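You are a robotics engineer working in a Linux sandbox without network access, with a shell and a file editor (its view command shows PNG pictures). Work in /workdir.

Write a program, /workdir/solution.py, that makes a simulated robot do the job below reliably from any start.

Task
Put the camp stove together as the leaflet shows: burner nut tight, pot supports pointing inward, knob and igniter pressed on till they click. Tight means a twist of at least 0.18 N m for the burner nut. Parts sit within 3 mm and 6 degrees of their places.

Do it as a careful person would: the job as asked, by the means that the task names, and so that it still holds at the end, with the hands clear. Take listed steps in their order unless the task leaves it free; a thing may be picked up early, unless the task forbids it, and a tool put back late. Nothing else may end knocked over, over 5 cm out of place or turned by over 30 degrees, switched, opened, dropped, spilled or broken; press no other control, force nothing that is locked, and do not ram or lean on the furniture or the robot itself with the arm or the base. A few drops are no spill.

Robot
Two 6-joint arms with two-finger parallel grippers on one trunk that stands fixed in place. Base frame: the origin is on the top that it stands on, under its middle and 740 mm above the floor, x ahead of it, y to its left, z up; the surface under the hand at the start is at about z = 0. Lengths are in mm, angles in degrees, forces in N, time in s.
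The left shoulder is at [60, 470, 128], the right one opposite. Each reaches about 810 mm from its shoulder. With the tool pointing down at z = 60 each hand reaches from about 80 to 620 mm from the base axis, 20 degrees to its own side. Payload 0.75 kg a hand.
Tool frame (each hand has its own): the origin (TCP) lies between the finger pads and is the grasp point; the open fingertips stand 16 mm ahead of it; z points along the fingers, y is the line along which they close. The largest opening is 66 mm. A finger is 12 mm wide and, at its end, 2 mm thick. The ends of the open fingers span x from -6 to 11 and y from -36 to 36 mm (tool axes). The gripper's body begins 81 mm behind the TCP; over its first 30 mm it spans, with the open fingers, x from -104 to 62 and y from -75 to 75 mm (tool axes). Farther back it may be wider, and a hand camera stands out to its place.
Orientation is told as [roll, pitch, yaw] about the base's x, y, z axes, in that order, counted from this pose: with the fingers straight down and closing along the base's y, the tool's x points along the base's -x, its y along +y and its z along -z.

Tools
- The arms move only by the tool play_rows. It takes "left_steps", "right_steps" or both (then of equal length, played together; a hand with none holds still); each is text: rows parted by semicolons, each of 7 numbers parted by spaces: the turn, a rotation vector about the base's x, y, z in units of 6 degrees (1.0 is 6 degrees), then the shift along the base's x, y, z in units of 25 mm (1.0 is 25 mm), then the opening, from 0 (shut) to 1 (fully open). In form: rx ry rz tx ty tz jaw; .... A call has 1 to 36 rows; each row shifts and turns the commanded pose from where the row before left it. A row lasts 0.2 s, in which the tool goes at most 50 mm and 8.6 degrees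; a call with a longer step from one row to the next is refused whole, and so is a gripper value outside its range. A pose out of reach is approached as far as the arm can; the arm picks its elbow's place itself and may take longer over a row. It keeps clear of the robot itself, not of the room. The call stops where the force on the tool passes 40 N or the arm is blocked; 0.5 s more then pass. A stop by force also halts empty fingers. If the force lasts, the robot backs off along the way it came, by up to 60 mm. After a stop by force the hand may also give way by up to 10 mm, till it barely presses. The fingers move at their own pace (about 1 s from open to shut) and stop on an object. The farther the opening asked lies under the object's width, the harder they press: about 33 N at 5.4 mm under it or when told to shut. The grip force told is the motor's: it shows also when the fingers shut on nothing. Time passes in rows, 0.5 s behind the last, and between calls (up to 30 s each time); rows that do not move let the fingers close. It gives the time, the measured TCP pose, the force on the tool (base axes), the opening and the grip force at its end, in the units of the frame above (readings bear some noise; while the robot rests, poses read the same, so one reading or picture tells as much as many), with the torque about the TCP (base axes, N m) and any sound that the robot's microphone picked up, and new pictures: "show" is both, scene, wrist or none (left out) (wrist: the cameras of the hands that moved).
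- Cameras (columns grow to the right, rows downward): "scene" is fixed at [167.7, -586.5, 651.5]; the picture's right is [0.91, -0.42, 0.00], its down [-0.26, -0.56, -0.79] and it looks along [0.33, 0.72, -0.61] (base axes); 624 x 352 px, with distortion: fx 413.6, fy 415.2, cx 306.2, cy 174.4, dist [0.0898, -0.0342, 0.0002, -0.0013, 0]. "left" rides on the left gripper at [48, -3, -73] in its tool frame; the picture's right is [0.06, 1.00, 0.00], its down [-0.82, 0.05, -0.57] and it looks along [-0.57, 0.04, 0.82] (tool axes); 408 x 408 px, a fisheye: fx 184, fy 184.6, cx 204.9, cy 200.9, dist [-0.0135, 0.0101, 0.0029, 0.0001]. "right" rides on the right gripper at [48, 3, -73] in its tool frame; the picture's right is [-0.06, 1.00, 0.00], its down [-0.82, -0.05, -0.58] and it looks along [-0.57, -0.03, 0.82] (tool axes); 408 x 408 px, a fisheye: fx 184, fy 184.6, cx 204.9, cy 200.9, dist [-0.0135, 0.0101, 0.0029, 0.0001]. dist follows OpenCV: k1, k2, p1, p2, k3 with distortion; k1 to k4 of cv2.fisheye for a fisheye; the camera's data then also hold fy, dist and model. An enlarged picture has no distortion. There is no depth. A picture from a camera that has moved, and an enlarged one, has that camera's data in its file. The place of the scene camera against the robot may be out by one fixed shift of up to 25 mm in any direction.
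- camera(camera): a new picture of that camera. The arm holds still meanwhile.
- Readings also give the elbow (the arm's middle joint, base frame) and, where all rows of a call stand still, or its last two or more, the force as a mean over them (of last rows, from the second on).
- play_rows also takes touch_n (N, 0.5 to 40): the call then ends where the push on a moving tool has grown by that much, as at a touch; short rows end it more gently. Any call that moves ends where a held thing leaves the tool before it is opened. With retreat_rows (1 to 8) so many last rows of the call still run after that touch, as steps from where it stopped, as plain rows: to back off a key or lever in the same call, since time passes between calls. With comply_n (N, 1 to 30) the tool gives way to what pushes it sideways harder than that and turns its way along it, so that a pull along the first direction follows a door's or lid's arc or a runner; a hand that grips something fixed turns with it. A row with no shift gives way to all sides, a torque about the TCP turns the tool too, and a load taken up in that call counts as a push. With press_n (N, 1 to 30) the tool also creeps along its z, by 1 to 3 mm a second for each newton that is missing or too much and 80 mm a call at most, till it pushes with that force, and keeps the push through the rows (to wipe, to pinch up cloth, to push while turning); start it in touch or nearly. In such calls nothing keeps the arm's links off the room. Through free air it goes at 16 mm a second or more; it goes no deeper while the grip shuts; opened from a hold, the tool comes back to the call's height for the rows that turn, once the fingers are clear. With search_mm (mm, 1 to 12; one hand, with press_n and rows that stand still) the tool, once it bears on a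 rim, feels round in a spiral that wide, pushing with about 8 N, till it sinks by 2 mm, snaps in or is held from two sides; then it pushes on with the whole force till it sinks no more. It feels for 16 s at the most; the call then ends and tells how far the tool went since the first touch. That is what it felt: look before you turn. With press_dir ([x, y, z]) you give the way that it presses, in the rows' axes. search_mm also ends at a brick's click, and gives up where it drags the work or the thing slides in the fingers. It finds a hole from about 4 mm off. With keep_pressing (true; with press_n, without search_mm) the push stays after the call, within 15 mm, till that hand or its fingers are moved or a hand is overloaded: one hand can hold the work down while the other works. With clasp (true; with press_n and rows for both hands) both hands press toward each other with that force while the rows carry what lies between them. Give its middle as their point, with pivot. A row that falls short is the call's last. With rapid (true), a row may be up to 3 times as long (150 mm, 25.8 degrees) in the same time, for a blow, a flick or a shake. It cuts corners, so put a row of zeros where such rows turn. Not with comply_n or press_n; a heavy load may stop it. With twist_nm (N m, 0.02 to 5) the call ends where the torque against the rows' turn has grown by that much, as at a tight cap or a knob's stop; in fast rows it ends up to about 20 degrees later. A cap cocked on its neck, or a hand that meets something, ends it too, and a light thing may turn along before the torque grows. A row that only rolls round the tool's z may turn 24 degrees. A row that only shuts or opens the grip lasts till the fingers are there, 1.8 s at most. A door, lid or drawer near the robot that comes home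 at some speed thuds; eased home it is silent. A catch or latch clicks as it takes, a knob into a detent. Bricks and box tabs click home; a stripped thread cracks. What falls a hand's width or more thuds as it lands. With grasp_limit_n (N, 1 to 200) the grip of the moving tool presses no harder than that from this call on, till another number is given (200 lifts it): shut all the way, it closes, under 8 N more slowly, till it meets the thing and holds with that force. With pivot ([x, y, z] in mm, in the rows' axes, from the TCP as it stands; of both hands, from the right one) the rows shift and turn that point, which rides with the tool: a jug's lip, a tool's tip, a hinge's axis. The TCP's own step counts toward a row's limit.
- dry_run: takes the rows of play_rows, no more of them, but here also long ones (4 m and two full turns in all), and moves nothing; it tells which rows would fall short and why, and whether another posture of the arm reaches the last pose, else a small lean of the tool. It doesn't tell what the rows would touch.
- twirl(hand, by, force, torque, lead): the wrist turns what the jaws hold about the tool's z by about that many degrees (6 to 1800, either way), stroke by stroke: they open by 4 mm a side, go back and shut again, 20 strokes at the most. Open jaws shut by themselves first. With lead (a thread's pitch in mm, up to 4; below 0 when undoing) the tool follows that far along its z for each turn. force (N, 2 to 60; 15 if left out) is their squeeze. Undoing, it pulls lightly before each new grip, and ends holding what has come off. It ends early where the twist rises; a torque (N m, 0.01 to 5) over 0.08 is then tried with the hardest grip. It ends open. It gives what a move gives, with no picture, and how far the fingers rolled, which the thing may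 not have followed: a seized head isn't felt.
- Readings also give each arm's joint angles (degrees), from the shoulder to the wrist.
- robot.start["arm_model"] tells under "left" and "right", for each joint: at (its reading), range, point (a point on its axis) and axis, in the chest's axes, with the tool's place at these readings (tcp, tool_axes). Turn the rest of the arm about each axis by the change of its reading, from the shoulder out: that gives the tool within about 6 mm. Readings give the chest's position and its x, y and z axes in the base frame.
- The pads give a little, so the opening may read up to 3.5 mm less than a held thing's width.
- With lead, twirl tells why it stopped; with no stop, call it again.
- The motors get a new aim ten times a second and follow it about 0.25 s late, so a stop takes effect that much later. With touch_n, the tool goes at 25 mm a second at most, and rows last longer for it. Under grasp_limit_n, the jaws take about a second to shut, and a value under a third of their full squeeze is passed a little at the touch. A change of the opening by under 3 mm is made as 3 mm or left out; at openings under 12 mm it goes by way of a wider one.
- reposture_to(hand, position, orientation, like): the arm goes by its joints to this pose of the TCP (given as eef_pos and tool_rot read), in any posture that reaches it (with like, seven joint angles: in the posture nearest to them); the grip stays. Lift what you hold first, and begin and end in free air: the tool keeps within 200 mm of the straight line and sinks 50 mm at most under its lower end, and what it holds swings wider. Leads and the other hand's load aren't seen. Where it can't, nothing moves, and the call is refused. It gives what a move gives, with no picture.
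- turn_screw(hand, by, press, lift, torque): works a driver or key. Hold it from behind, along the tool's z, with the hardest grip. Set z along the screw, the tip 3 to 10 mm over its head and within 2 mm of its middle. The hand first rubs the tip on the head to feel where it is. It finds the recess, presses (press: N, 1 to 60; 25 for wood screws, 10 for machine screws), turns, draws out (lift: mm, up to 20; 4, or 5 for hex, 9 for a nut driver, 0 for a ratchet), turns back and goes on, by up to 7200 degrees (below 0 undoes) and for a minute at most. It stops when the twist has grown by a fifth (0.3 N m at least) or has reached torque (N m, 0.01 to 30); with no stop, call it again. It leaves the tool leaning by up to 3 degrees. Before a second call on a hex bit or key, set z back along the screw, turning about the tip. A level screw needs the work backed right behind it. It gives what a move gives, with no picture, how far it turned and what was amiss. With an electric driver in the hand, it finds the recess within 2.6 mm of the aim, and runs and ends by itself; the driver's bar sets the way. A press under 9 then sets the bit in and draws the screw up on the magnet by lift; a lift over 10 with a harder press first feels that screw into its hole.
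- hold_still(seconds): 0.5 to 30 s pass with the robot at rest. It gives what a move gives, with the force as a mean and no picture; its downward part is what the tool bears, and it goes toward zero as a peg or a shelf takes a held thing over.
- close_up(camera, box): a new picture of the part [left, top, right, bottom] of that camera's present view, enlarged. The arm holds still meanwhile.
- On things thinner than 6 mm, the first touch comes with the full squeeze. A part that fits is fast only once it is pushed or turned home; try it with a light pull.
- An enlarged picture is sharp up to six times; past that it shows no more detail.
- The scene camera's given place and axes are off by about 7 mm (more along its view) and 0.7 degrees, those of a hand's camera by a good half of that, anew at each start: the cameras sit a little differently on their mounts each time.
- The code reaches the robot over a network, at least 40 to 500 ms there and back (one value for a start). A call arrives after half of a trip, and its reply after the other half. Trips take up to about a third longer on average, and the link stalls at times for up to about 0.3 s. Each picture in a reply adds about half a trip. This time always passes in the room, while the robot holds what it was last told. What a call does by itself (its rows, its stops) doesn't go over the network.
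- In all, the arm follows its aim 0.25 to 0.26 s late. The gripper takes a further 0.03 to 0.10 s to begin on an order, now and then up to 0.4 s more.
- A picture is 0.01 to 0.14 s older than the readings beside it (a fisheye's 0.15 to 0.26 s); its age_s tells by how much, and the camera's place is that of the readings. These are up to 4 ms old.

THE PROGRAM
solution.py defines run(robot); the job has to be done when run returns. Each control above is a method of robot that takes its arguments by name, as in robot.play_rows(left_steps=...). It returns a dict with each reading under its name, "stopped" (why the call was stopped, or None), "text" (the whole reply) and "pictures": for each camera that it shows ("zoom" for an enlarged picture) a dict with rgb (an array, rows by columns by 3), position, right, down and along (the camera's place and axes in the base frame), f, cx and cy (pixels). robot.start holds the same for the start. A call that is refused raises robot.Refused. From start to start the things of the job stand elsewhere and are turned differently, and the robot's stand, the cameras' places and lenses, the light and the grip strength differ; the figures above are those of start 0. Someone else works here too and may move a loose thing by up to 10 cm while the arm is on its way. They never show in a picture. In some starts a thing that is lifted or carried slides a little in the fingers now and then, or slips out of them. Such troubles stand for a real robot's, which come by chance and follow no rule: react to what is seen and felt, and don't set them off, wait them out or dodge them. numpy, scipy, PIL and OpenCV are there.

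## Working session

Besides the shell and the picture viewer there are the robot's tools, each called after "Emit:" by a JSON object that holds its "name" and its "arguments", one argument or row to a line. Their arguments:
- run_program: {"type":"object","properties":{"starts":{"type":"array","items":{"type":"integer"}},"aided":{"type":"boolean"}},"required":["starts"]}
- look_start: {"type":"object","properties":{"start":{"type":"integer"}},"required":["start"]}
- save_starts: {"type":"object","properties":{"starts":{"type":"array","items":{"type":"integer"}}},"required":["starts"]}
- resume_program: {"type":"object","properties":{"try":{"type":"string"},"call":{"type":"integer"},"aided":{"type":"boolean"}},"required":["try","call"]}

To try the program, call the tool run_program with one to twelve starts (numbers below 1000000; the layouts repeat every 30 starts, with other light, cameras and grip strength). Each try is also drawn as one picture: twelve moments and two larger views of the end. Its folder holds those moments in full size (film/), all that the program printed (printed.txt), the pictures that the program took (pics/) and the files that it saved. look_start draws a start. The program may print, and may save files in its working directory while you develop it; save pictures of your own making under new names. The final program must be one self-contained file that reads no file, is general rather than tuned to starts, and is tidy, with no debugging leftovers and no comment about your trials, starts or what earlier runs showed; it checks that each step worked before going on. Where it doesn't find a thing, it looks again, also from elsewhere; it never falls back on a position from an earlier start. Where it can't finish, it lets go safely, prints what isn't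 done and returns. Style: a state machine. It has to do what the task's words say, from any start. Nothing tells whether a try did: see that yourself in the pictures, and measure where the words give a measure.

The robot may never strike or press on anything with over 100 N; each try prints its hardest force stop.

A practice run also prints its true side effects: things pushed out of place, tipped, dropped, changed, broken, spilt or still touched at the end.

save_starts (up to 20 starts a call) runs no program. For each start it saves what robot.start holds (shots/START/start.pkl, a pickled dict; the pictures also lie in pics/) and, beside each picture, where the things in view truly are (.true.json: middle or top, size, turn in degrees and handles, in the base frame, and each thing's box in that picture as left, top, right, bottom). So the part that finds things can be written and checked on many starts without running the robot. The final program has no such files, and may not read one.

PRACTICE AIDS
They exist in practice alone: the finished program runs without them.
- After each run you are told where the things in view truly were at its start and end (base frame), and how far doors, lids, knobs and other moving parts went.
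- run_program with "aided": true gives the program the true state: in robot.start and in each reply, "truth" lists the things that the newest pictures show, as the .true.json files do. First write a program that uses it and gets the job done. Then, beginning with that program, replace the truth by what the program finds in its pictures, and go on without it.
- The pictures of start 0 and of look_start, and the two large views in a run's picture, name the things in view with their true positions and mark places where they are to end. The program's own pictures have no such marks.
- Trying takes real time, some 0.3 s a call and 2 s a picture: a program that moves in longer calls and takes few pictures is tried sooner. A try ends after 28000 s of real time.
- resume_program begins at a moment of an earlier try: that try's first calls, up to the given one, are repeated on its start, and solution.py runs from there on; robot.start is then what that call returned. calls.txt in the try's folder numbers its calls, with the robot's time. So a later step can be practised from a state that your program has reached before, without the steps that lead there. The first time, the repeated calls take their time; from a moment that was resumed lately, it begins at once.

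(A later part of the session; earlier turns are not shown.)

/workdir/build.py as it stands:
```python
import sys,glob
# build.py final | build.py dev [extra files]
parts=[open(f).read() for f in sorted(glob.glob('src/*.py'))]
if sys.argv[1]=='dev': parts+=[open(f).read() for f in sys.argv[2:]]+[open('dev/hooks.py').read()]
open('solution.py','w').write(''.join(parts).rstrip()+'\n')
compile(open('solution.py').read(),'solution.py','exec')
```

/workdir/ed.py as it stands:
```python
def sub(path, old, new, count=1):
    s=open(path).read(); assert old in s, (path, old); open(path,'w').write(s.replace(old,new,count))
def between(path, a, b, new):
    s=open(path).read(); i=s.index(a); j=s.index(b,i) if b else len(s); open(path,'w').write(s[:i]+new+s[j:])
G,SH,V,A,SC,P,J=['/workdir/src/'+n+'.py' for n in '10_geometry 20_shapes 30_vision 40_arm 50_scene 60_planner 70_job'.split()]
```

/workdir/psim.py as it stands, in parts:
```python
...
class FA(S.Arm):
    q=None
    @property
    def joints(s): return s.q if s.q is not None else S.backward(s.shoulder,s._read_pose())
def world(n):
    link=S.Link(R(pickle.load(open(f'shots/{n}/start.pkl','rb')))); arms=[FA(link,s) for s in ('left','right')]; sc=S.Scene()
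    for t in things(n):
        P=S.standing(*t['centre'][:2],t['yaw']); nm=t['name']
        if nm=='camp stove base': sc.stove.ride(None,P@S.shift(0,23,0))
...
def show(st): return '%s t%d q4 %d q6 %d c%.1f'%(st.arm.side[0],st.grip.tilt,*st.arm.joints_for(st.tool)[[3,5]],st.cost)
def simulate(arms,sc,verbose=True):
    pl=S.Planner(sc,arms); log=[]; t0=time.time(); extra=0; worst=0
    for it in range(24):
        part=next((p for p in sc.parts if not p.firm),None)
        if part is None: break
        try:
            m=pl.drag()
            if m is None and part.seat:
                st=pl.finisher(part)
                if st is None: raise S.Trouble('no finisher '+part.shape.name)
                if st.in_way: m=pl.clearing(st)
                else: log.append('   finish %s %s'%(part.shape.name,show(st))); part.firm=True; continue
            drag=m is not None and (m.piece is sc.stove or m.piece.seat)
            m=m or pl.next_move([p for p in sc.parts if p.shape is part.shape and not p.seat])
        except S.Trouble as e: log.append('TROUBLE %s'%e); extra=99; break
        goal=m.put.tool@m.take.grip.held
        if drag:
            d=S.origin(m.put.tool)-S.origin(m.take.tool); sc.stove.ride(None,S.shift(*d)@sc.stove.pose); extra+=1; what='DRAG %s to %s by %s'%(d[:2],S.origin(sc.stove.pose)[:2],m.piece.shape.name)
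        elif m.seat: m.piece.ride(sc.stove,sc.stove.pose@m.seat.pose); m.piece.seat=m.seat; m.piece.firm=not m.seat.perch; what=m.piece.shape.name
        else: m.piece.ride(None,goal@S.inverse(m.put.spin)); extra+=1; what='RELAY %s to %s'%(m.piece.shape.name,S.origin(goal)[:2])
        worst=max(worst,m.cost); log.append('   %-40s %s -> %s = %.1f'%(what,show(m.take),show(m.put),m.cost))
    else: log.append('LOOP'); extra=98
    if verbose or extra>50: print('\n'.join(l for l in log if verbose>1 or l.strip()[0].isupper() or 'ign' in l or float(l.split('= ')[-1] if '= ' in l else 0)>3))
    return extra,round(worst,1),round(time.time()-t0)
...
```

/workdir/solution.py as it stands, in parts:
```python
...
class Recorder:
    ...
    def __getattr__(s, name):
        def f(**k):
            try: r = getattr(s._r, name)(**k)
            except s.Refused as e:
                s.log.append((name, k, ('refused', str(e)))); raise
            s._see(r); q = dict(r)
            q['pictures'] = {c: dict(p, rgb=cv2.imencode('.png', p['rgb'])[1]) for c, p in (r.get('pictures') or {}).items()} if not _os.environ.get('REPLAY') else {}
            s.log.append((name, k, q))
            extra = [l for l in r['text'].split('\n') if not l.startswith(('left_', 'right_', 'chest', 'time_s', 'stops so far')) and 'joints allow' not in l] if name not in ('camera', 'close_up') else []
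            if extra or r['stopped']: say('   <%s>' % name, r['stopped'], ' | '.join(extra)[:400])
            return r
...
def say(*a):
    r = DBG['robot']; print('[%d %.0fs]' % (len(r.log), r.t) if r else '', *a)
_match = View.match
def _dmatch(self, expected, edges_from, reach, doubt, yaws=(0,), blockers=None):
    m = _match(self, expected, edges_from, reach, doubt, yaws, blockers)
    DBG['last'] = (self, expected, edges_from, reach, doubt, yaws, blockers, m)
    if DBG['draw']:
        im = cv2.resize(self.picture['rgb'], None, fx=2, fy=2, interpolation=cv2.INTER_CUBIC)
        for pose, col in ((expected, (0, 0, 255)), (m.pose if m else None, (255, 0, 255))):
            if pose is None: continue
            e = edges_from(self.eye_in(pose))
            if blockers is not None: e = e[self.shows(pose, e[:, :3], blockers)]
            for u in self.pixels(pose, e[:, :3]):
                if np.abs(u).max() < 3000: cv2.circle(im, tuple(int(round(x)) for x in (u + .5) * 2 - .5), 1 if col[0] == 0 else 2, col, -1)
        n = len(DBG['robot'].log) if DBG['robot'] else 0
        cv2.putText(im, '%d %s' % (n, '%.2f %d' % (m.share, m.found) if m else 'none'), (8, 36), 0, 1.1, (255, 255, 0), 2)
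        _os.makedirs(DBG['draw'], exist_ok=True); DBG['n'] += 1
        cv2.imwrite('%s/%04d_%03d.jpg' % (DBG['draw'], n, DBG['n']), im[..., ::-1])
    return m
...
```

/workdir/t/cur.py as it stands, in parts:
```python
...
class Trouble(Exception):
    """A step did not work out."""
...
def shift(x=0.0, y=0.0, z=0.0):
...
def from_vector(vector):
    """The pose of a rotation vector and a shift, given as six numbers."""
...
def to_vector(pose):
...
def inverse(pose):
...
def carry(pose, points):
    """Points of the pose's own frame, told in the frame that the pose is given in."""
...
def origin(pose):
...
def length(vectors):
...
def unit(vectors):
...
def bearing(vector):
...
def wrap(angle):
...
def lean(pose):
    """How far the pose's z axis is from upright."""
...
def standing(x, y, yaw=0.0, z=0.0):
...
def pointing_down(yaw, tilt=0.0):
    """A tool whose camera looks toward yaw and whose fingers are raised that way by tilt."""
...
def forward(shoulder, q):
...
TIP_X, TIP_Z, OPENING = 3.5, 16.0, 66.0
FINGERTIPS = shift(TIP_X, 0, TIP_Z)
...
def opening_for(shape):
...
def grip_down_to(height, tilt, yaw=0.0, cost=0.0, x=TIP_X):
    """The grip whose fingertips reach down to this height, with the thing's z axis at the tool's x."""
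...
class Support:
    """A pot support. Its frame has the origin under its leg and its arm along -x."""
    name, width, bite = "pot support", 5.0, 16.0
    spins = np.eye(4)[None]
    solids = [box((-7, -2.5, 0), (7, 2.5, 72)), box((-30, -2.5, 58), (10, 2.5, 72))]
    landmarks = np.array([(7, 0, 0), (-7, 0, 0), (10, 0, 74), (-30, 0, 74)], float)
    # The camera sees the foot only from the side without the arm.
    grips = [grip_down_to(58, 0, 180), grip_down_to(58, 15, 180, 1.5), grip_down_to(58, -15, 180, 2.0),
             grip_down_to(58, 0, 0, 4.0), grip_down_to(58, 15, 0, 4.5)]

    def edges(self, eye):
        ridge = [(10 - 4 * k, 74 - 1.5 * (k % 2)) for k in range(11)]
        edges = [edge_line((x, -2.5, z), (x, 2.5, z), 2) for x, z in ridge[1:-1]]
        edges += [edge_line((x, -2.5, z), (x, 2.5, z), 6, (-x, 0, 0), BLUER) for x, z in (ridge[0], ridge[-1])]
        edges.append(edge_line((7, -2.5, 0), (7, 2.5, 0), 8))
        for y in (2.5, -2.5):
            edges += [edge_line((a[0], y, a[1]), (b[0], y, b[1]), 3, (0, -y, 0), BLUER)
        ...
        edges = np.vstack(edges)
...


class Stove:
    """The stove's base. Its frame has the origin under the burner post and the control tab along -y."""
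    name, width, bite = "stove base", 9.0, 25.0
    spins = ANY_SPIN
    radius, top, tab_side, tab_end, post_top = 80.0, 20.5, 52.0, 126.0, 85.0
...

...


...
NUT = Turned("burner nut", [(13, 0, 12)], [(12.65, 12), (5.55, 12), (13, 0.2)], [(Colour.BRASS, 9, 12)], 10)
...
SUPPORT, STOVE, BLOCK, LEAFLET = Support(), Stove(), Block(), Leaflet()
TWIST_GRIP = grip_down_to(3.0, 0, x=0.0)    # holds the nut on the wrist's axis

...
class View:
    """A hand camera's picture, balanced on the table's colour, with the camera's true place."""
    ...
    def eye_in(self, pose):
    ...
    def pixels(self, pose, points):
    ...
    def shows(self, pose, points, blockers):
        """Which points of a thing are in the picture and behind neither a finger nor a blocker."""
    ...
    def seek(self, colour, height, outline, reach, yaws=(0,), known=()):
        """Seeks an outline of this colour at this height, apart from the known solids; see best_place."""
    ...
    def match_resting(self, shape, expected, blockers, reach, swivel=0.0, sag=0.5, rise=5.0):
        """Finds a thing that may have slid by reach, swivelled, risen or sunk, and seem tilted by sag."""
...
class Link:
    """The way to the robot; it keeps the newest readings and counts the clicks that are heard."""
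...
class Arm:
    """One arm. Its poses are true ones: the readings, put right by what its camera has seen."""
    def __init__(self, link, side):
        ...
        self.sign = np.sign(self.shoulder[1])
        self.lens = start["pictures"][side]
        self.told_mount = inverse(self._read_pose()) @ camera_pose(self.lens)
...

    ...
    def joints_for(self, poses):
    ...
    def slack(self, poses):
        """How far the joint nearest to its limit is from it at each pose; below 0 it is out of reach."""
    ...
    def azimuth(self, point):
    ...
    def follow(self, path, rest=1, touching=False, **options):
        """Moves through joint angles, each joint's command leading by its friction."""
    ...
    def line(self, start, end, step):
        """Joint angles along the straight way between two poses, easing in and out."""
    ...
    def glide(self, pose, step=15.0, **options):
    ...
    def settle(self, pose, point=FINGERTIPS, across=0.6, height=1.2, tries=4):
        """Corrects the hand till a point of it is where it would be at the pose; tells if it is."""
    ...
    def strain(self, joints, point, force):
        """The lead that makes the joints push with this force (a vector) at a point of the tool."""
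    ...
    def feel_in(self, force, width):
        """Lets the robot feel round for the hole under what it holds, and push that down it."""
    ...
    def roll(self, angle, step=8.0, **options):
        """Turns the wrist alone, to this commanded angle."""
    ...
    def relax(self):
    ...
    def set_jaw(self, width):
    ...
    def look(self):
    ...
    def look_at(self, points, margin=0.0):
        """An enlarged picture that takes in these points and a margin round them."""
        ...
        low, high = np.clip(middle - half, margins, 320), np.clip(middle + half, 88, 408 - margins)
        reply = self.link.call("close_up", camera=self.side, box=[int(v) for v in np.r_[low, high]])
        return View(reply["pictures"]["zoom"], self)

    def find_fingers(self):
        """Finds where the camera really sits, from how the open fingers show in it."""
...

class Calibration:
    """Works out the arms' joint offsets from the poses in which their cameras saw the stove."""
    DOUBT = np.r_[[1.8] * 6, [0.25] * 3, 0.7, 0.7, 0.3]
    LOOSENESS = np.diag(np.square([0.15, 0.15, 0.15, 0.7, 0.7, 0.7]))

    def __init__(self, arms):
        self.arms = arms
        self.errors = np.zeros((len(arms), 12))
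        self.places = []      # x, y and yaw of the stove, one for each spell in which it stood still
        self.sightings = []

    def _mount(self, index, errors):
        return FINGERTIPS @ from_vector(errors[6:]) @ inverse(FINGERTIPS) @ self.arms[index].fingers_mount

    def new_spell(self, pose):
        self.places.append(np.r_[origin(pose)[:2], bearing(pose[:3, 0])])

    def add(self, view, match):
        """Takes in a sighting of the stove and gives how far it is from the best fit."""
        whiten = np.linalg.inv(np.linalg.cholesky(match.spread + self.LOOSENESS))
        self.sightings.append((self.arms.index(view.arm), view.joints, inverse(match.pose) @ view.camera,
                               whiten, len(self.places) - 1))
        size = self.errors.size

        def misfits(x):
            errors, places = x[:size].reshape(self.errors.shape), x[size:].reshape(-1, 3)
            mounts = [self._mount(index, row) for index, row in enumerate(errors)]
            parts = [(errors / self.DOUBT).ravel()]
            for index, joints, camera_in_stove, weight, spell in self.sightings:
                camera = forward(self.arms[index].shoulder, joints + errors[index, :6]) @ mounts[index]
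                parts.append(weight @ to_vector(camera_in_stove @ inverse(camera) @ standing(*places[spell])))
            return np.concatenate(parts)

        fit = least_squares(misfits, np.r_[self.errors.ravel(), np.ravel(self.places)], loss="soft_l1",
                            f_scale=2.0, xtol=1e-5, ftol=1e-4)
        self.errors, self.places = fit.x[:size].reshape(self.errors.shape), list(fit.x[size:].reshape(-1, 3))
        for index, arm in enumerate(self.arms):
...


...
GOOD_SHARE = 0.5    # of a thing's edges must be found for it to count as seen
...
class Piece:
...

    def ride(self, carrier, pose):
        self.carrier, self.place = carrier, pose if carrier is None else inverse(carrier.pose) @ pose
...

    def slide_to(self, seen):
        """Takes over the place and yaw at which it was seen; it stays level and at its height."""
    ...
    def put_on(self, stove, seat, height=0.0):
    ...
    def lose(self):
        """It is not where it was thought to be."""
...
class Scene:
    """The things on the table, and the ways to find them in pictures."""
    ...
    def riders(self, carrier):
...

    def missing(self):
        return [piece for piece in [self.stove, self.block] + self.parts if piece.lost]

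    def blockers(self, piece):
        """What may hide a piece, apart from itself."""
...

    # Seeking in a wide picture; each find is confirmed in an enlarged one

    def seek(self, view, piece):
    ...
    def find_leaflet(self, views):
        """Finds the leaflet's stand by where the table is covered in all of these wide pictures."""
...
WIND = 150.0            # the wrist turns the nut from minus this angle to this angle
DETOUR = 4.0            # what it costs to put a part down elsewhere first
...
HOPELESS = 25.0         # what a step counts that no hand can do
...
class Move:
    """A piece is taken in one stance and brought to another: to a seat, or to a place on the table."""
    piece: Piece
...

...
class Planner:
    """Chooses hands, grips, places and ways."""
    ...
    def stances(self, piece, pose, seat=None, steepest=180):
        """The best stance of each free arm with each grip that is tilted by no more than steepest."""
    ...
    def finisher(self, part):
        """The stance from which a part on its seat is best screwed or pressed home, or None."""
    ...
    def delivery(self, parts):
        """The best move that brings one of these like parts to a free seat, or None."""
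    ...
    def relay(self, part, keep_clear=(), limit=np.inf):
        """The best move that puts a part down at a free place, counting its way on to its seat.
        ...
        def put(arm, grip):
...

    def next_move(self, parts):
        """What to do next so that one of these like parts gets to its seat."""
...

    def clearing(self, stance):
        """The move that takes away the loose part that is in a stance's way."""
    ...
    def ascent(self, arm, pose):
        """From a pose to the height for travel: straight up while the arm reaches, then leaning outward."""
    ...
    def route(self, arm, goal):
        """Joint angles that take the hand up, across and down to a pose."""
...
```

```bash
cd /workdir && python3 - <<'EOF'
from ed import *
between(A,'class Calibration:',None,'''class Calibration:
    """Works out the arms' joint offsets from the poses in which their cameras saw the stove."""
    DOUBT = np.r_[[1.8] * 6, [0.25] * 3, 0.7, 0.7, 0.3]
    LOOSENESS = np.diag(np.square([0.15, 0.15, 0.15, 0.7, 0.7, 0.7]))

    def __init__(self, arms, stove):
        self.arms = arms
        self.errors = np.zeros((len(arms), 12))     # of each arm's joints and camera mount
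        self.place = np.r_[origin(stove)[:2], bearing(stove[:3, 0])]
        self.sightings = []

    def _mount(self, index, errors):
        return FINGERTIPS @ from_vector(errors[6:]) @ inverse(FINGERTIPS) @ self.arms[index].fingers_mount

    def _misfits(self, unknowns):
        errors, stove = unknowns[:-3].reshape(self.errors.shape), standing(*unknowns[-3:])
        mounts = [self._mount(index, row) for index, row in enumerate(errors)]
        parts = [(errors / self.DOUBT).ravel()]
        for index, joints, camera_in_stove, weight in self.sightings:
            camera = forward(self.arms[index].shoulder, joints + errors[index, :6]) @ mounts[index]
            parts.append(weight @ to_vector(camera_in_stove @ inverse(camera) @ stove))
        return np.concatenate(parts)

    def add(self, view, match):
        """Takes in a sighting of the stove and gives how far it is from the best fit."""
        weight = np.linalg.inv(np.linalg.cholesky(match.spread + self.LOOSENESS))
        self.sightings.append((self.arms.index(view.arm), view.joints, inverse(match.pose) @ view.camera, weight))
        fit = least_squares(self._misfits, np.r_[self.errors.ravel(), self.place], loss="soft_l1", f_scale=2.0,
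                            xtol=1e-5, ftol=1e-4)
        self.errors, self.place = fit.x[:-3].reshape(self.errors.shape), fit.x[-3:]
        for index, arm in enumerate(self.arms):
            arm.offsets, arm.mount = self.errors[index, :6], self._mount(index, self.errors[index])
        return length(fit.fun[-6:])


''')
sub(SH,"TWIST_GRIP = grip_down_to(3.0, 0, x=0.0)","TWIST_GRIP = grip_down_to(3.8, 0, x=0.0)")
sub(SH,'''    name, width, bite = "pot support", 5.0, 16.0
''','''    name, width, bite, lying = "pot support", 5.0, 16.0, False
''')
sub(SH,'''    name, width, bite = "stove base", 9.0, 25.0
''','''    name, width, bite, lying = "stove base", 9.0, 25.0, False
''')
EOF
cat > src/70_job.py <<'EOF'
# ----------------------------------------------------------------- the job

TIGHT = 0.29            # N m: the twist that is asked for, and a margin for the wrist's friction
MOST_ATTEMPTS = 16      # plans for one step
MOST_ROUNDS = 5         # searches of the whole table for one thing
MOST_STROKES = 14       # of the wrist on the nut

# Places for looking over the table: x, y toward the arm's own side, and tilt.
LOOKOUTS = [(230, 110, -10), (340, 110, 0), (400, 110, 20), (400, 320, 20), (340, 320, 0), (230, 320, -10)]
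# How they are varied from one round to the next: x, y, z and yaw.
ROUNDS = [(0, 0, 250, 0), (-50, -70, 215, 0), (-20, 70, 230, -35), (-60, 0, 280, 35), (0, -40, 190, -20)]
# Views of the stove that show an arm's errors: how much nearer, how far round, z, yaw and tilt.
CALIBRATION_VIEWS = [(110, 0, 230, 0, 0), (0, 0, 170, 0, 0), (130, 0, 150, 0, 20),
                     (0, -3, 150, 110, 0), (0, 3, 150, -110, 0)]


class State(Enum):
    PREPARE = auto()
    PLAN = auto()
    SURVEY = auto()
    CALIBRATE = auto()
    GRIP = auto()
    LIFT = auto()
    INSERT = auto()
    SET_DOWN = auto()
    DRAG = auto()
    TIGHTEN = auto()
    REWIND = auto()
    PRESS = auto()
    CHECK = auto()
    RECOVER = auto()
    FINISH = auto()
    DONE = auto()


class Job:
    """The state machine. Each state is a method of its name that gives the next state or raises Trouble."""

    def __init__(self, robot):
        self.link = Link(robot)
        self.arms = [Arm(self.link, side) for side in ("left", "right")]
        self.scene = Scene()
        self.planner = Planner(self.scene, self.arms)
        self.arm = self.arms[0]     # the one at work; the other one is parked
        self.prepared = self.calibrated = self.inspected = False
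        self.move = None
        self.work = None            # the state that follows the grip
        self.attempts = self.rounds = self.strokes = self.pulls = 0

    def run(self):
        state = State.PREPARE
        while state is not State.DONE:
            try:
                state = getattr(self, state.name.lower())()
            except Trouble as trouble:
                print(f"{state.name.lower()}: {trouble}")
                state = {State.RECOVER: State.PLAN, State.FINISH: State.DONE}.get(state, State.RECOVER)
        undone = [part.shape.name for part in self.scene.parts if not part.home]
        print(f"Not done: {', '.join(undone)}." if undone else "The stove is put together.")

    # What several states share

    def park(self, arm, ahead=0):
        point = np.array([280 + ahead, 430 * arm.sign, 230])
        arm.follow(self.planner.route(arm, shift(*point) @ pointing_down(arm.azimuth(point))), rest=3)

    def travel(self, arm, pose):
        if arm is not self.arm:
            self.park(self.arm)
            self.arm = arm
        arm.follow(self.planner.route(arm, pose), rest=3)

    def hover(self, arm, pose):
        """Goes to the height for travel over a pose."""
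        self.travel(arm, self.planner.ascent(arm, pose)[-1])

    def holds(self, piece):
        return max(piece.shape.width - 4.5, 2.0) < self.arm.width < piece.shape.width + 2

    def let_go(self, piece):
        self.arm.relax()
        self.arm.set_jaw(opening_for(piece.shape))
        self.hover(self.arm, self.arm.pose)

    @staticmethod
    def vantage(arm, point, nearer, aside, height, yaw, tilt):
        """A pose for looking at a point of the table, well short of where the leaflet may stand."""
        distance = min(length((point - arm.shoulder)[:2]), 490) - nearer
        pose = (standing(*arm.shoulder[:2], arm.azimuth(point) + aside) @ shift(max(distance, 190), 0, height)
                @ pointing_down(yaw, tilt))
        pose[0, 3] = min(pose[0, 3], 400)
        return pose

    def lookouts(self, wanted):
        """Arms and their poses for a search: first where the wanted things were last, then all over the table."""
        for piece in wanted:
            if piece.place is not None:
                point = origin(piece.pose)
                arm = min(self.arms, key=lambda arm: length(point - arm.shoulder) + 120 * (arm is not self.arm))
                yield arm, self.vantage(arm, point, *CALIBRATION_VIEWS[0])
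        dx, dy, z, yaw = ROUNDS[self.rounds % len(ROUNDS)]
        for arm in sorted(self.arms, key=lambda arm: arm is not self.arm):
            for x, y, tilt in LOOKOUTS:
                yield arm, shift(x + dx, (y + dy) * arm.sign, z) @ pointing_down(yaw * arm.sign, tilt)

    # The states

    def prepare(self):
        """Parks the arms and finds out where their cameras sit."""
        for arm in self.arms:
            arm.jaw = OPENING
            self.park(arm, ahead=(0, 70, -70)[self.attempts % 3])
        for arm in self.arms:
            arm.find_fingers()
        self.prepared = True
        return State.PLAN

    def plan(self):
        """Decides what comes next."""
        scene = self.scene
        self.move = None
        self.attempts += 1
        if self.attempts > MOST_ATTEMPTS or self.rounds >= MOST_ROUNDS:
            return State.FINISH
        if not self.prepared:
            return State.PREPARE
        if not self.calibrated:
            return State.SURVEY if scene.stove.lost else State.CALIBRATE
        if scene.due() is None and not self.inspected:
            self.inspected = True
            for part in scene.parts[scene.parts.index(scene.nut):-1]:
                part.home = False
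        part = scene.due()
        if part is None:
            return State.FINISH
        needed = [scene.stove, part] + [scene.block] * (part.carrier is scene.block)
        if any(piece in needed or self.rounds < 2 for piece in scene.missing()):
            return State.SURVEY
        if part.firm:
            return State.CHECK
        self.move = self.planner.next_move(part)
        if self.move.put is None:
            self.work = State.TIGHTEN if part is scene.nut else State.PRESS
        elif self.move.piece is scene.stove or self.move.piece.seat:
            self.work = State.DRAG
        else:
            self.work = State.LIFT
        self.strokes = self.pulls = 0
        return State.LIFT if isinstance(self.move.piece.carrier, Arm) else State.GRIP

    def survey(self):
        """Looks over the table for what is missing; before the calibration, for the stove alone."""
        scene = self.scene

        def wanted():
            return [piece for piece in scene.missing() if self.calibrated or piece is scene.stove]

        views = []
        for arm, pose in self.lookouts(wanted()):
            if arm.slack(pose) > 0:
                self.travel(arm, pose)
                views.append(arm.look())
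                for piece in wanted():
                    if piece.lost:
                        scene.seek(views[-1], piece)
            if not wanted() and not (self.calibrated and scene.leaflet.lost):
                break
        if self.calibrated and scene.leaflet.lost:
            scene.find_leaflet(views)
        self.rounds = self.rounds + 1 if wanted() else 0
        return State.PLAN

    def calibrate(self):
        """Shows each camera the stove from several sides, to learn where its arm truly is."""
        stove = self.scene.stove
        calibration = Calibration(self.arms, stove.pose)
        for arm in self.arms:
            for index, numbers in enumerate(CALIBRATION_VIEWS):
                self.travel(arm, self.vantage(arm, origin(stove.pose), *numbers))
                if index == 0:
                    self.scene.seek(arm.look(), stove)
                view = arm.look_at(carry(stove.pose, STOVE.landmarks), 16)
                match = view.match_resting(STOVE, stove.pose, [], 18, swivel=4, sag=4, rise=16)
                if match.share < GOOD_SHARE or calibration.add(view, match) > 8:
                    stove.lose()
                    raise Trouble("the stove is not where it was")
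                stove.ride(None, standing(*calibration.place))
        self.calibrated = True
        return State.PLAN

    def grip(self):
        """Takes hold of the move's piece, looking at it from above and again from close by."""
        piece, stance = self.move.piece, self.move.take
        arm, hold = stance.arm, stance.spin @ inverse(stance.grip.held)
        arm.jaw = OPENING
        self.hover(arm, stance.tool)
        pose = self.scene.locate(arm, piece, 14, swivel=8)
        arm.jaw = opening_for(piece.shape)
        self.travel(arm, shift(z=piece.shape.bite + 9) @ pose @ hold)
        pose = self.scene.locate(arm, piece, 4, swivel=3)
        arm.glide(pose @ hold, step=5, rest=2)
        self.shut_on(piece, pose @ hold)
        if self.work is State.LIFT:
            held = inverse(arm.pose) @ pose @ stance.spin
            held[1, 3] -= carry(held, origin(inverse(stance.grip.held) @ FINGERTIPS))[1]
            piece.ride(arm, arm.pose @ held)
        return self.work

    def shut_on(self, piece, tool):
        self.arm.settle(tool, across=0.9)
        self.arm.set_jaw(0)
        if not self.holds(piece):
            raise Trouble(f"the fingers did not shut on the {piece.shape.name}")

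    def lift(self):
        """Lifts the part and sees how it sits in the fingers."""
        arm, part = self.move.take.arm, self.move.piece
        if arm is self.arm and origin(part.pose)[2] < 40:
            arm.glide(shift(z=part.shape.bite + 8) @ arm.pose, step=4, rest=0)
        self.hover(arm, arm.pose)
        self.scene.see_in_hand(arm, part, 5)
        return State.INSERT if self.move.seat else State.SET_DOWN

    def insert(self):
        """Lines the part up over its seat and lowers it in."""
        arm, part, seat, scene = self.arm, self.move.piece, self.move.seat, self.scene

        def target(stove):
            return stove @ seat.pose @ self.move.put.spin

        def tool(stove, height):
            return target(stove) @ shift(z=seat.entry + height) @ inverse(part.place)

        self.hover(arm, tool(scene.stove.pose, 4))
        stove = scene.locate(arm, scene.stove, 12, swivel=6)
        self.travel(arm, tool(stove, 10))
        for _ in range(3):
            stove = scene.locate(arm, scene.stove, 4, swivel=0)
            scene.see_in_hand(arm, part, 3)
            miss = origin(inverse(target(stove)) @ part.pose)
            if length(miss[:2]) < 0.7 and miss[2] < seat.entry + 7:
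                break
            arm.settle(tool(stove, 4), part.place, across=0.5, height=2.5)
        snaps = self.link.snaps
        self.lower_in(part, target(stove), seat)
        part.put_on(scene.stove, seat, seat.perch)
        part.firm = not seat.perch or self.link.snaps > snaps
        if not part.firm and part is not scene.nut and abs(self.move.take.grip.tilt) <= 30:
            return State.PRESS
        self.let_go(part)
        return State.PLAN

    def lower_in(self, part, target, seat):
        """Lowers a held part from over a seat's mouth; where it catches, the hand feels for the way in."""
        arm = self.arm

        def tool(height):
            return target @ shift(z=height) @ inverse(part.place)

        def height():
            if not self.holds(part):
                raise Trouble(f"the {part.shape.name} slipped out")
            return origin(inverse(target) @ part.pose)[2]

        arm.glide(tool(max(seat.entry - 8, seat.perch - 1)), step=2.5, rest=2, touching=True)
        if height() > max(seat.entry - 3, seat.perch + 2):
            arm.relax()
            arm.feel_in(8, 2.5)
        if seat.perch + 2 < height() < seat.entry - 3:
            arm.follow(arm.line(tool(height()), tool(seat.perch - 1), 5), rest=2, touching=True)
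        for force in (3, 8):
            if height() < seat.entry - 1.5:
                arm.press(tool(max(seat.perch - 1, height() - 3)), part.place, force)
            if height() < seat.perch + 2:
                return
        raise Trouble(f"the {part.shape.name} did not go in")

    def set_down(self):
        """Puts the part down on a free place of the table."""
        arm, part = self.arm, self.move.piece
        target = self.move.put.tool @ self.move.take.grip.held
        tool = target @ inverse(part.place)
        self.travel(arm, shift(z=14) @ tool)
        arm.glide(shift(z=-2) @ tool, step=3, rest=2, touching=True)
        arm.press(shift(z=-2) @ tool, part.place, 2)
        part.ride(None, target @ inverse(self.move.put.spin))
        self.let_go(part)
        return State.PLAN

    def drag(self):
        """Slides the stove over the table, holding it by its post or nut."""
        arm, stove = self.arm, self.scene.stove
        start, way = arm.pose, origin(self.move.put.tool) - origin(self.move.take.tool)
        path = arm.line(start, shift(*way) @ start, 8)
        arm.follow([joints + arm.strain(joints, FINGERTIPS, 4 * unit(way)) for joints in path], rest=3, touching=True)
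        stove.slide_to(shift(*origin(arm.pose) - origin(start)) @ stove.pose)
        self.let_go(self.move.piece)
        self.scene.locate(arm, stove, 10, swivel=27)
        return State.PLAN

    def tighten(self):
        """One stroke of the wrist on the nut. The hand bears down so that the stove does not turn along."""
        arm, nut = self.arm, self.scene.nut
        nearly_down = nut.clearance < 2.0
        arm.press(arm.pose, FINGERTIPS, 12 if nearly_down else 5)
        if arm.roll(WIND, 7 if nearly_down else 18, twist_nm=0.08)["stopped"] and arm.joints[5] < WIND - 15:
            arm.press(arm.pose, FINGERTIPS, min(14 + 4 * self.pulls, 22))
            self.pulls += 1
            farthest = min(arm.joints[5] + 30, WIND + 12)
            while arm.twist < TIGHT and arm.aim[5] < farthest:
                arm.roll(arm.aim[5] + np.clip((TIGHT - arm.twist) / 0.02, 2, 5))
            nut.firm = arm.twist >= TIGHT
        self.strokes += 1
        if not nut.firm and self.strokes < MOST_STROKES:
            return State.REWIND
        self.let_go(nut)
        self.scene.locate(arm, self.scene.stove, 6, swivel=27)
        return State.PLAN

    def rewind(self):
        """Opens, turns the wrist back and takes the nut anew."""
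        arm, nut = self.arm, self.scene.nut
        arm.relax()
        arm.set_jaw(opening_for(NUT))
        arm.roll(-WIND, 22)
        self.scene.locate(arm, self.scene.stove, 4, swivel=27 if self.pulls else 9)
        centre = origin(self.scene.locate(arm, nut, 3, swivel=0, carrier_too=False))
        self.shut_on(nut, standing(*centre[:2], bearing(-arm.pose[:3, 0]), centre[2]) @ inverse(TWIST_GRIP.held))
        return State.TIGHTEN

    def press(self):
        """Pushes a part home on its seat, harder and harder till it clicks if it is one that does."""
        arm, part = self.arm, self.move.piece
        start, snaps = arm.pose, self.link.snaps
        for force in (8, 14, 19, 24, 28, 31) if part.seat.perch else (6, 10):
            sunk = origin(arm.pose)[2] - origin(start)[2]
            if arm.press(shift(z=sunk - 1) @ start, FINGERTIPS, force)["stopped"] or self.link.snaps > snaps:
                break
        part.firm = not part.seat.perch or self.link.snaps > snaps
        if not part.firm:
            raise Trouble(f"the {part.shape.name} did not click")
        self.let_go(part)
        return State.PLAN

    def check(self):
        """Looks whether the part that is due sits as it should."""
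        part = self.scene.due()
        stance = min(self.planner.stances(part, part.pose, steepest=40), default=None,
                     key=lambda stance: stance.cost + stance.grip.cost + 2 * (stance.arm is not self.arm))
        if stance is None:
            raise Trouble(f"no camera gets near the {part.shape.name}")
        stance.arm.jaw = OPENING
        self.hover(stance.arm, stance.tool)
        stove = self.scene.locate(stance.arm, self.scene.stove, 8, swivel=6)
        miss = inverse(stove @ part.seat.pose) @ self.scene.locate_on(stance.arm, part, stove)
        if length(origin(miss)[:2]) > 2.5 or origin(miss)[2] > 2.2 or lean(miss) > 5:
            part.firm = False
            raise Trouble(f"the {part.shape.name} does not sit right")
        part.home = True
        self.attempts = 0
        return State.PLAN

    def recover(self):
        """Finds out what the hand still holds, frees it and takes it up."""
        arm, move, scene = self.arm, self.move, self.scene
        if move:
            self.planner.failures += [move.put if move.piece.carrier is arm else move.take]
        for part in scene.riders(arm):
            if not self.holds(part):
                over = move and move.seat and length(origin(inverse(scene.stove.pose @ move.seat.pose) @ part.pose)[:2]) < 6
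                part.put_on(scene.stove, move.seat, move.seat.perch) if over else part.lose()
        arm.relax()
        if not scene.riders(arm) and arm.jaw == 0:
            arm.set_jaw(opening_for(move.piece.shape) if move else OPENING)
        self.hover(arm, arm.pose)
        return State.PLAN

    def finish(self):
        """Puts down what is still held and takes the hands clear."""
        for arm in self.arms:
            for part in self.scene.riders(arm):
                self.hover(arm, arm.pose)
                self.move = self.planner.relay(part) if part.shape is not SUPPORT else None
                if self.move:
                    self.set_down()
        self.park(self.arm)
        return State.DONE


def run(robot):
    Job(robot).run()
EOF
python3 - <<'EOF'
from ed import *
sub(SC,'''    def ride(self, carrier, pose):''','''    @property
    def clearance(self):
        """How far above its seat it is."""
        return origin(self.place)[2] - origin(self.seat.pose)[2]

    def ride(self, carrier, pose):''')
sub(SC,'''    def missing(self):''','''    def due(self):
        """The part of the first step that is not done; of like parts, one that is in hand or on its seat."""
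        waiting = [part for part in self.parts if not part.home]
        alike = [part for part in waiting if part.shape is waiting[0].shape]
        return min(alike, key=lambda part: (not isinstance(part.carrier, Arm), part.seat is None, part.lost), default=None)

    def missing(self):''')
sub(SC,'''    # Seeking in a wide picture; each''','''    # Finding a thing near where it is expected

    def _match(self, arm, piece, expected, reach, **doubts):
        view = arm.look_at(carry(expected, piece.shape.landmarks), reach + 3)
        match = view.match_resting(piece.shape, expected, self.blockers(piece), reach, **doubts)
        if match.share < GOOD_SHARE:
            (self.block if piece.carrier is self.block else piece).lose()
            raise Trouble(f"the {piece.shape.name} is not where it was")
        return match.pose

    def locate(self, arm, piece, reach, swivel, carrier_too=True):
        """Looks at a piece and gives its pose as this arm sees it."""
        if piece.seat:
            return self.locate_on(arm, piece, self.locate(arm, self.stove, reach, swivel) if carrier_too else self.stove.pose)
        upright_round = isinstance(piece.shape, Turned) and not piece.shape.lying
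        pose = self._match(arm, piece, piece.pose, reach, swivel=0 if upright_round else swivel,
                           sag=2.0 if piece is self.stove else 0.5)
        if piece.carrier is self.block:
            self.block.slide_to(pose @ inverse(piece.place))
        else:
            piece.slide_to(pose)
        return pose

    def locate_on(self, arm, part, stove):
        """Looks at a part on its seat, given the stove's pose as this arm sees it."""
        pose = self._match(arm, part, stove @ part.place, 2.5, sag=2.0, rise=8)
        part.put_on(self.stove, part.seat, origin(inverse(stove @ part.seat.pose) @ pose)[2])
        return pose

    def see_in_hand(self, arm, part, reach):
        """Looks how a held part sits in the fingers, which close along its y axis."""
        view = arm.look_at(carry(part.pose, part.shape.landmarks), reach + 4)
        for slide, turns in ((reach, [0]), (12, range(-24, 25, 8))):
            match = view.match(view.tool @ part.place, part.shape.edges, (slide, 1.5, slide),
                               (1, 3 + max(turns), 1, slide, 1.5, slide), [(0, turn, 0) for turn in turns], [])
            if match.share > GOOD_SHARE:
                part.place = inverse(view.tool) @ match.pose
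                return
        raise Trouble(f"the {part.shape.name} is not made out in the fingers")

    # Seeking in a wide picture; each''')
between(P,'    def next_move(','    def clearing','''    def next_move(self, part):
        """What to do next so that this part, or one like it, gets home."""
        held = isinstance(part.carrier, Arm)
        move = None if held else self.drag()
        if move:
            return move
        if part.seat:
            stance = self.finisher(part)
            move = stance and Move(part, stance, None, part.seat)
        else:
            move = self.delivery([part] if held else [other for other in self.scene.alike(part.shape)
                                                      if not other.seat and not other.lost])
            if part.shape is not SUPPORT and (move is None or move.cost > DETOUR + 2):
                move = self.relay(part, limit=move.cost - DETOUR - 1 if move else np.inf if held else HOPELESS) or move
        if move is None:
            raise Trouble(f"no hand can bring the {part.shape.name} home")
        crowded = [stance for stance in (move.take, move.put) if stance and stance.in_way]
        return self.clearing(crowded[0]) if crowded else move

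''')
sub(P,'''    """A piece is taken in one stance and brought to another: to a seat, or to a place on the table."""''','''    """A piece is taken in one stance and brought to another, at a seat or on the table.

    Without a second stance, it is on its seat already and is to be screwed or pressed home.
    """''')
sub('/workdir/psim.py','''            m=pl.drag()
            if m is None and part.seat:
                st=pl.finisher(part)
                if st is None: raise S.Trouble('no finisher '+part.shape.name)
                if st.in_way: m=pl.clearing(st)
                else: log.append('   finish %s %s'%(part.shape.name,show(st))); part.firm=True; continue
            drag=m is not None and (m.piece is sc.stove or m.piece.seat)
            m=m or pl.next_move([p for p in sc.parts if p.shape is part.shape and not p.seat])
''','''            m=pl.next_move(part)
            if m.put is None: log.append('   finish %s %s'%(part.shape.name,show(m.take))); part.firm=True; continue
            drag=m.piece is sc.stove or m.piece.seat
''')
EOF
cat > dev/hooks.py <<'EOF'


# ---- dev hooks
import pickle as _pickle, os as _os, time as _time, traceback as _tb, builtins as _b
np.set_printoptions(precision=1, suppress=True, linewidth=220)
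DBG = {'n': 0, 'draw': _os.environ.get('DRAW'), 'robot': None, 'out': None, 'job': None, 'from': int(_os.environ.get('FROM', 0))}
class Recorder:
    def __init__(s, robot):
        s._r = robot; s.start = robot.start; s.Refused = robot.Refused; s.log = []; s.truth = {}; s.t = 0; s.sup = []
        s._see(robot.start)
    def _see(s, r):
        for t in r.get('truth') or []:
            if t['name'] != 'pot support':
                o = s.truth.get(t['name'])
                if o and t['name'] not in ('leaflet',) and (length(np.subtract(o['centre'], t['centre'])) > 3 or abs(wrap(o['yaw'] - t['yaw'])) > 3 or abs(o['tilt'] - t['tilt']) > 3):
                    say('      truth', t['name'], t['centre'], t['yaw'], t['tilt'])
                s.truth[t['name']] = t
        s.t = r.get('time_s', s.t)
    def __getattr__(s, name):
        def f(**k):
            try: r = getattr(s._r, name)(**k)
            except s.Refused as e:
                s.log.append((name, k, ('refused', str(e)))); raise
            q = dict(r)
            q['pictures'] = {c: dict(p, rgb=cv2.imencode('.png', p['rgb'])[1]) for c, p in (r.get('pictures') or {}).items()} if not _os.environ.get('REPLAY') else {}
            s.log.append((name, k, q)); s._see(r)
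            extra = [l for l in r['text'].split('\n') if not l.startswith(('left_', 'right_', 'chest', 'time_s', 'stops so far')) and 'joints allow' not in l] if name not in ('camera', 'close_up') else []
            if extra or r['stopped']: say('   <%s>' % name, r['stopped'], ' | '.join(extra)[:400])
            return r
        return f
def say(*a):
    r = DBG['robot']; _b.print('[%d %.0fs]' % (len(r.log), r.t) if r else '', *[round(float(x), 2) if isinstance(x, (float, np.floating)) else x for x in a], file=DBG['out'], flush=True)
def print(*a):
    r = DBG['robot']; _b.print('[%d]' % len(r.log), *a)
    if DBG['out']: say('!!!', *a)
def rd(a): r = a.link.readings; return 'F', np.array(r[a.side + '_force']), 'tw %.3f' % a.twist, 'w', r[a.side + '_width']
_NAMES = {}
_match = View.match
def _dmatch(self, expected, edges_from, reach, doubt, turns=((0, 0, 0),), blockers=None):
    m = _match(self, expected, edges_from, reach, doubt, turns, blockers)
    DBG['last'] = (self, expected, edges_from, reach, doubt, turns, blockers, m)
    name = getattr(getattr(edges_from, '__self__', None), 'name', 'fingers')
    say('    see', name, '%.2f %d' % (m.share, m.found), 'at', origin(m.pose), 'off', to_vector(inverse(expected) @ m.pose))
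    n = len(DBG['robot'].log) if DBG['robot'] else 0
    if DBG['draw'] and n >= DBG['from']:
        im = cv2.resize(self.picture['rgb'], None, fx=2, fy=2, interpolation=cv2.INTER_CUBIC)
        for pose, col in ((expected, (0, 0, 255)), (m.pose, (255, 0, 255))):
            e = edges_from(self.eye_in(pose))
            if blockers is not None: e = e[self.shows(pose, e[:, :3], blockers)]
            for u in self.pixels(pose, e[:, :3]):
                if np.abs(u).max() < 3000: cv2.circle(im, tuple(int(round(x)) for x in (u + .5) * 2 - .5), 1 if col[0] == 0 else 2, col, -1)
        cv2.putText(im, '%d %s %.2f %d' % (n, name, m.share, m.found), (8, 36), 0, 1.1, (255, 255, 0), 2)
        _os.makedirs(DBG['draw'], exist_ok=True); DBG['n'] += 1
        cv2.imwrite('%s/%04d_%03d.jpg' % (DBG['draw'], n, DBG['n']), im[..., ::-1])
    return m
View.match = _dmatch
_seek = View.seek
def _dseek(self, colour, *a, **k):
    s, p = _seek(self, colour, *a, **k)
    if s > .25: say('    seek', colour.name, s, origin(p)[:2], round(bearing(p[:3, 0])))
    return s, p
View.seek = _dseek
def _show(st): return '%s t%d %s q%s c%.1f' % (st.arm.side, st.grip.tilt, origin(st.tool).round(), st.arm.joints_for(st.tool)[2:].round(), st.cost) if st else '-'
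def _state(name):
    f = getattr(Job, name)
    def g(self):
        DBG['job'] = self
        if name != 'plan': say(name.upper())
        r = f(self)
        if name == 'plan' and self.move: say('PLAN', self.work.name, self.move.piece.shape.name, 'seat' if self.move.seat else 'table', _show(self.move.take), '->', _show(self.move.put))
        if name == 'survey': say('  missing', [p.shape.name for p in self.scene.missing()], 'leaflet', None if self.scene.leaflet.lost else origin(self.scene.leaflet.pose))
        return r
    setattr(Job, name, g)
for _s in State:
    if _s is not State.DONE: _state(_s.name.lower())
def _after(cls, name, tell):
    f = getattr(cls, name)
    def g(self, *a, **k):
        r = f(self, *a, **k); tell(self, r, *a, **k); return r
    setattr(cls, name, g)
def _rel(a):
    j = DBG['job']; m = j.move
    if m and m.seat and m.piece.carrier is a: return to_vector(inverse(j.scene.stove.pose @ m.seat.pose @ m.put.spin) @ m.piece.pose)
    return origin(inverse(j.scene.stove.pose) @ a.pose @ FINGERTIPS)
_after(Calibration, 'add', lambda s, r, v, m: say('   cal %.1f' % r, s.errors[s.arms.index(v.arm)], s.place))
_after(Arm, 'settle', lambda s, r, pose, point=FINGERTIPS, **k: say('   settle', r, origin(s.pose @ point) - origin(pose @ point)))
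_after(Arm, 'set_jaw', lambda s, r, w: say('   jaw', w, *rd(s)) if w == 0 else None)
_after(Arm, 'press', lambda s, r, pose, point, force, **k: say('   press', force, _rel(s), *rd(s)))
_after(Arm, 'feel_in', lambda s, r, *a: say('   felt', _rel(s), *rd(s)))
_after(Arm, 'roll', lambda s, r, angle, *a, **k: say('   roll %.0f at %.1f' % (angle, s.joints[5]), _rel(s), *rd(s)) if s.jaw == 0 else None)
_after(Arm, 'follow', lambda s, r, path, rest=1, touching=False, **k: say('   touch', _rel(s), *rd(s)) if touching else None)
_run = run
def run(robot):
    rec = DBG['robot'] = Recorder(robot); t0 = _time.process_time()
    if not _os.environ.get('REPLAY'): DBG['out'] = open('say.txt', 'w')
    try: _run(rec)
    except Exception:
        if _os.environ.get('REPLAY'): raise
        print(_tb.format_exc())
    finally:
        _b.print('cpu %.0f s, %d calls' % (_time.process_time() - t0, len(rec.log)))
        if not _os.environ.get('REPLAY'): _pickle.dump(dict(start=robot.start, log=rec.log), open('log.pkl', 'wb'))
EOF
python3 psim.py 1 2 && python3 build.py dev
```

```text
layout 2 [181.   39.2]
   igniter                                  r t-45 q4 -57 q6 106 c0.8 -> r t-45 q4 -67 q6 -60 c1.0 = 1.8
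   finish igniter l t0 q4 0 q6 17 c0.0
   (0, np.float64(2.8), 13)
```

Emit:
{"name": "run_program", "arguments": {
  "starts": [2,6,0],
  "aided": true
}}

```text
start 2: the program ran to its end; ended at 1357 s after 671 calls; force stops 0; side effects: stove base is still touched; stove arm3 is still touched; picture: runs/013_start2/film.png
truly, at the start (base frame, mm): camp stove base middle [187.0, 17.0, 43.0], turned 15.0 degrees; brass air collar middle [365.0, 101.0, 9.0], turned -91.0 degrees; wind guard middle [369.0, -20.0, 7.0], turned 4.0 degrees; copper burner head middle [286.0, 281.0, 12.0], turned -141.0 degrees; flame disc middle [108.0, 177.0, 5.0], turned -1.0 degrees; pot support middle [227.0, -205.0, 43.0], turned 92.0 degrees; pot support middle [230.0, -273.0, 43.0], turned -88.0 degrees; pot support middle [292.0, -203.0, 43.0], turned 92.0 degrees; pot support middle [295.0, -271.0, 43.0], turned -88.0 degrees; burner nut middle [381.0, 161.0, 6.0], turned 7.0 degrees; red gas knob middle [432.0, 102.0, 10.0], turned -153.0 degrees; push igniter middle [525.0, -208.0, 10.0], turned -114.0 degrees; slotted wooden block middle [294.0, -237.0, 10.0], turned -88.0 degrees; leaflet middle [596.0, 72.0, 133.0], turned -85.0 degrees
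truly, at the end (base frame, mm): camp stove base middle [135.0, 21.0, 60.0], turned 27.0 degrees; brass air collar middle [121.0, 41.0, 50.0], turned -103.0 degrees; wind guard middle [126.0, 42.0, 65.0], turned 45.0 degrees; copper burner head middle [129.0, 43.0, 72.0], turned -90.0 degrees; flame disc middle [133.0, 45.0, 87.0], turned 158.0 degrees; pot support middle [227.0, -205.0, 43.0], turned 92.0 degrees; pot support middle [176.0, 28.0, 66.0], turned -20.0 degrees; pot support middle [263.0, -434.0, 197.0], turned -170.0 degrees; pot support middle [118.0, -2.0, 87.0], turned -106.0 degrees; burner nut middle [136.0, 45.0, 97.0], turned -54.0 degrees; red gas knob middle [432.0, 102.0, 10.0], turned -153.0 degrees; push igniter middle [525.0, -208.0, 10.0], turned -114.0 degrees; slotted wooden block middle [293.0, -237.0, 10.0], turned -88.0 degrees
[370] insert: the pot support did not go in
[421] insert: the pot support did not go in
[445] insert: the pot support did not go in
[464] insert: the pot support did not go in
[522] insert: the pot support did not go in
[528] insert: the stove base is not where it was
[671] Not done: pot support, pot support, igniter, gas knob.
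cpu 104 s, 671 calls

start 6: the program ran to its end; ended at 1169 s after 552 calls; force stops 0; side effects: none; picture: runs/013_start6/film.png
truly, at the start (base frame, mm): camp stove base middle [320.0, -22.0, 43.0], turned -89.0 degrees; brass air collar middle [83.0, 107.0, 9.0], turned 147.0 degrees; wind guard middle [325.0, 135.0, 7.0], turned 6.0 degrees; copper burner head middle [182.0, 195.0, 12.0], turned 1.0 degrees; flame disc middle [134.0, 10.0, 5.0], turned -2.0 degrees; pot support middle [266.0, -215.0, 43.0], turned 96.0 degrees; pot support middle [273.0, -282.0, 43.0], turned -84.0 degrees; pot support middle [330.0, -207.0, 43.0], turned 96.0 degrees; pot support middle [338.0, -275.0, 43.0], turned -84.0 degrees; burner nut middle [340.0, 273.0, 6.0], turned 68.0 degrees; red gas knob middle [410.0, 239.0, 10.0], turned -68.0 degrees; push igniter middle [359.0, -132.0, 10.0], turned -167.0 degrees; leaflet middle [583.0, 125.0, 133.0], turned -85.0 degrees; slotted wooden block middle [334.0, -241.0, 10.0], turned -84.0 degrees
truly, at the end (base frame, mm): camp stove base middle [312.0, -26.0, 43.0], turned -85.0 degrees; brass air collar middle [334.0, -24.0, 31.0], turned -165.0 degrees; wind guard middle [335.0, -24.0, 46.0], turned -22.0 degrees; copper burner head middle [335.0, -24.0, 54.0], turned -17.0 degrees; flame disc middle [335.0, -24.0, 70.0], turned 1.0 degrees; pot support middle [366.0, 12.0, 61.0], turned 50.0 degrees; pot support middle [372.0, -56.0, 61.0], turned -40.0 degrees; pot support middle [303.0, -62.0, 61.0], turned -130.0 degrees; pot support middle [297.0, 8.0, 61.0], turned 140.0 degrees; burner nut middle [335.0, -24.0, 81.0], turned 45.0 degrees; red gas knob middle [410.0, 239.0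, 10.0], turned -68.0 degrees; push igniter middle [359.0, -132.0, 10.0], turned -167.0 degrees; slotted wooden block middle [334.0, -241.0, 10.0], turned -84.0 degrees; spare gas cartridge middle [650.0, -520.0, 51.0], turned -69.0 degrees
[83] grip: the air collar is not where it was
[391] insert: the pot support did not go in
[519] plan: no hand can bring the igniter home
[521] plan: no hand can bring the igniter home
[523] plan: no hand can bring the igniter home
[525] plan: no hand can bring the igniter home
[527] plan: no hand can bring the igniter home
[529] plan: no hand can bring the igniter home
[531] plan: no hand can bring the igniter home
[533] plan: no hand can bring the igniter home
[535] plan: no hand can bring the igniter home
[537] plan: no hand can bring the igniter home
[539] plan: no hand can bring the igniter home
[541] plan: no hand can bring the igniter home
[543] plan: no hand can bring the igniter home
[545] plan: no hand can bring the igniter home
[547] plan: no hand can bring the igniter home
[549] plan: no hand can bring the igniter home
[552] Not done: igniter, gas knob.
cpu 352 s, 552 calls

start 0: the program ran to its end; ended at 444 s after 180 calls; force stops 0; side effects: none; picture: runs/013_start0/film.png
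truly, at the start (base frame, mm): camp stove base middle [452.0, 102.0, 43.0], turned -121.0 degrees; brass air collar middle [229.0, 30.0, 9.0], turned 9.0 degrees; wind guard middle [295.0, 286.0, 7.0], turned -124.0 degrees; copper burner head middle [503.0, -64.0, 12.0], turned -4.0 degrees; flame disc middle [203.0, 301.0, 5.0], turned -80.0 degrees; pot support middle [359.0, -166.0, 43.0], turned 93.0 degrees; pot support middle [363.0, -234.0, 43.0], turned -87.0 degrees; pot support middle [424.0, -162.0, 43.0], turned 93.0 degrees; pot support middle [428.0, -230.0, 43.0], turned -87.0 degrees; burner nut middle [534.0, 325.0, 6.0], turned 3.0 degrees; red gas knob middle [480.0, 349.0, 10.0], turned 175.0 degrees; push igniter middle [302.0, -147.0, 10.0], turned 57.0 degrees; slotted wooden block middle [426.0, -196.0, 10.0], turned -87.0 degrees
truly, at the end (base frame, mm): camp stove base middle [452.0, 102.0, 43.0], turned -121.0 degrees; brass air collar middle [229.0, 30.0, 9.0], turned 9.0 degrees; wind guard middle [295.0, 286.0, 7.0], turned -124.0 degrees; copper burner head middle [503.0, -64.0, 12.0], turned -4.0 degrees; flame disc middle [203.0, 301.0, 5.0], turned -80.0 degrees; burner nut middle [534.0, 325.0, 6.0], turned 3.0 degrees; red gas knob middle [480.0, 349.0, 10.0], turned 175.0 degrees; push igniter middle [302.0, -147.0, 10.0], turned 57.0 degrees; slotted wooden block middle [426.0, -196.0, 10.0], turned -87.0 degrees
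[23] calibrate: the stove is not where it was
[45] calibrate: the stove is not where it was
[67] calibrate: the stove is not where it was
[89] calibrate: the stove is not where it was
[111] calibrate: the stove is not where it was
[133] calibrate: the stove is not where it was
[155] calibrate: the stove is not where it was
[177] calibrate: the stove is not where it was
[180] Not done: air collar, wind guard, burner head, flame disc, burner nut, pot support, pot support, pot support, pot support, igniter, gas knob.
cpu 58 s, 180 calls
```

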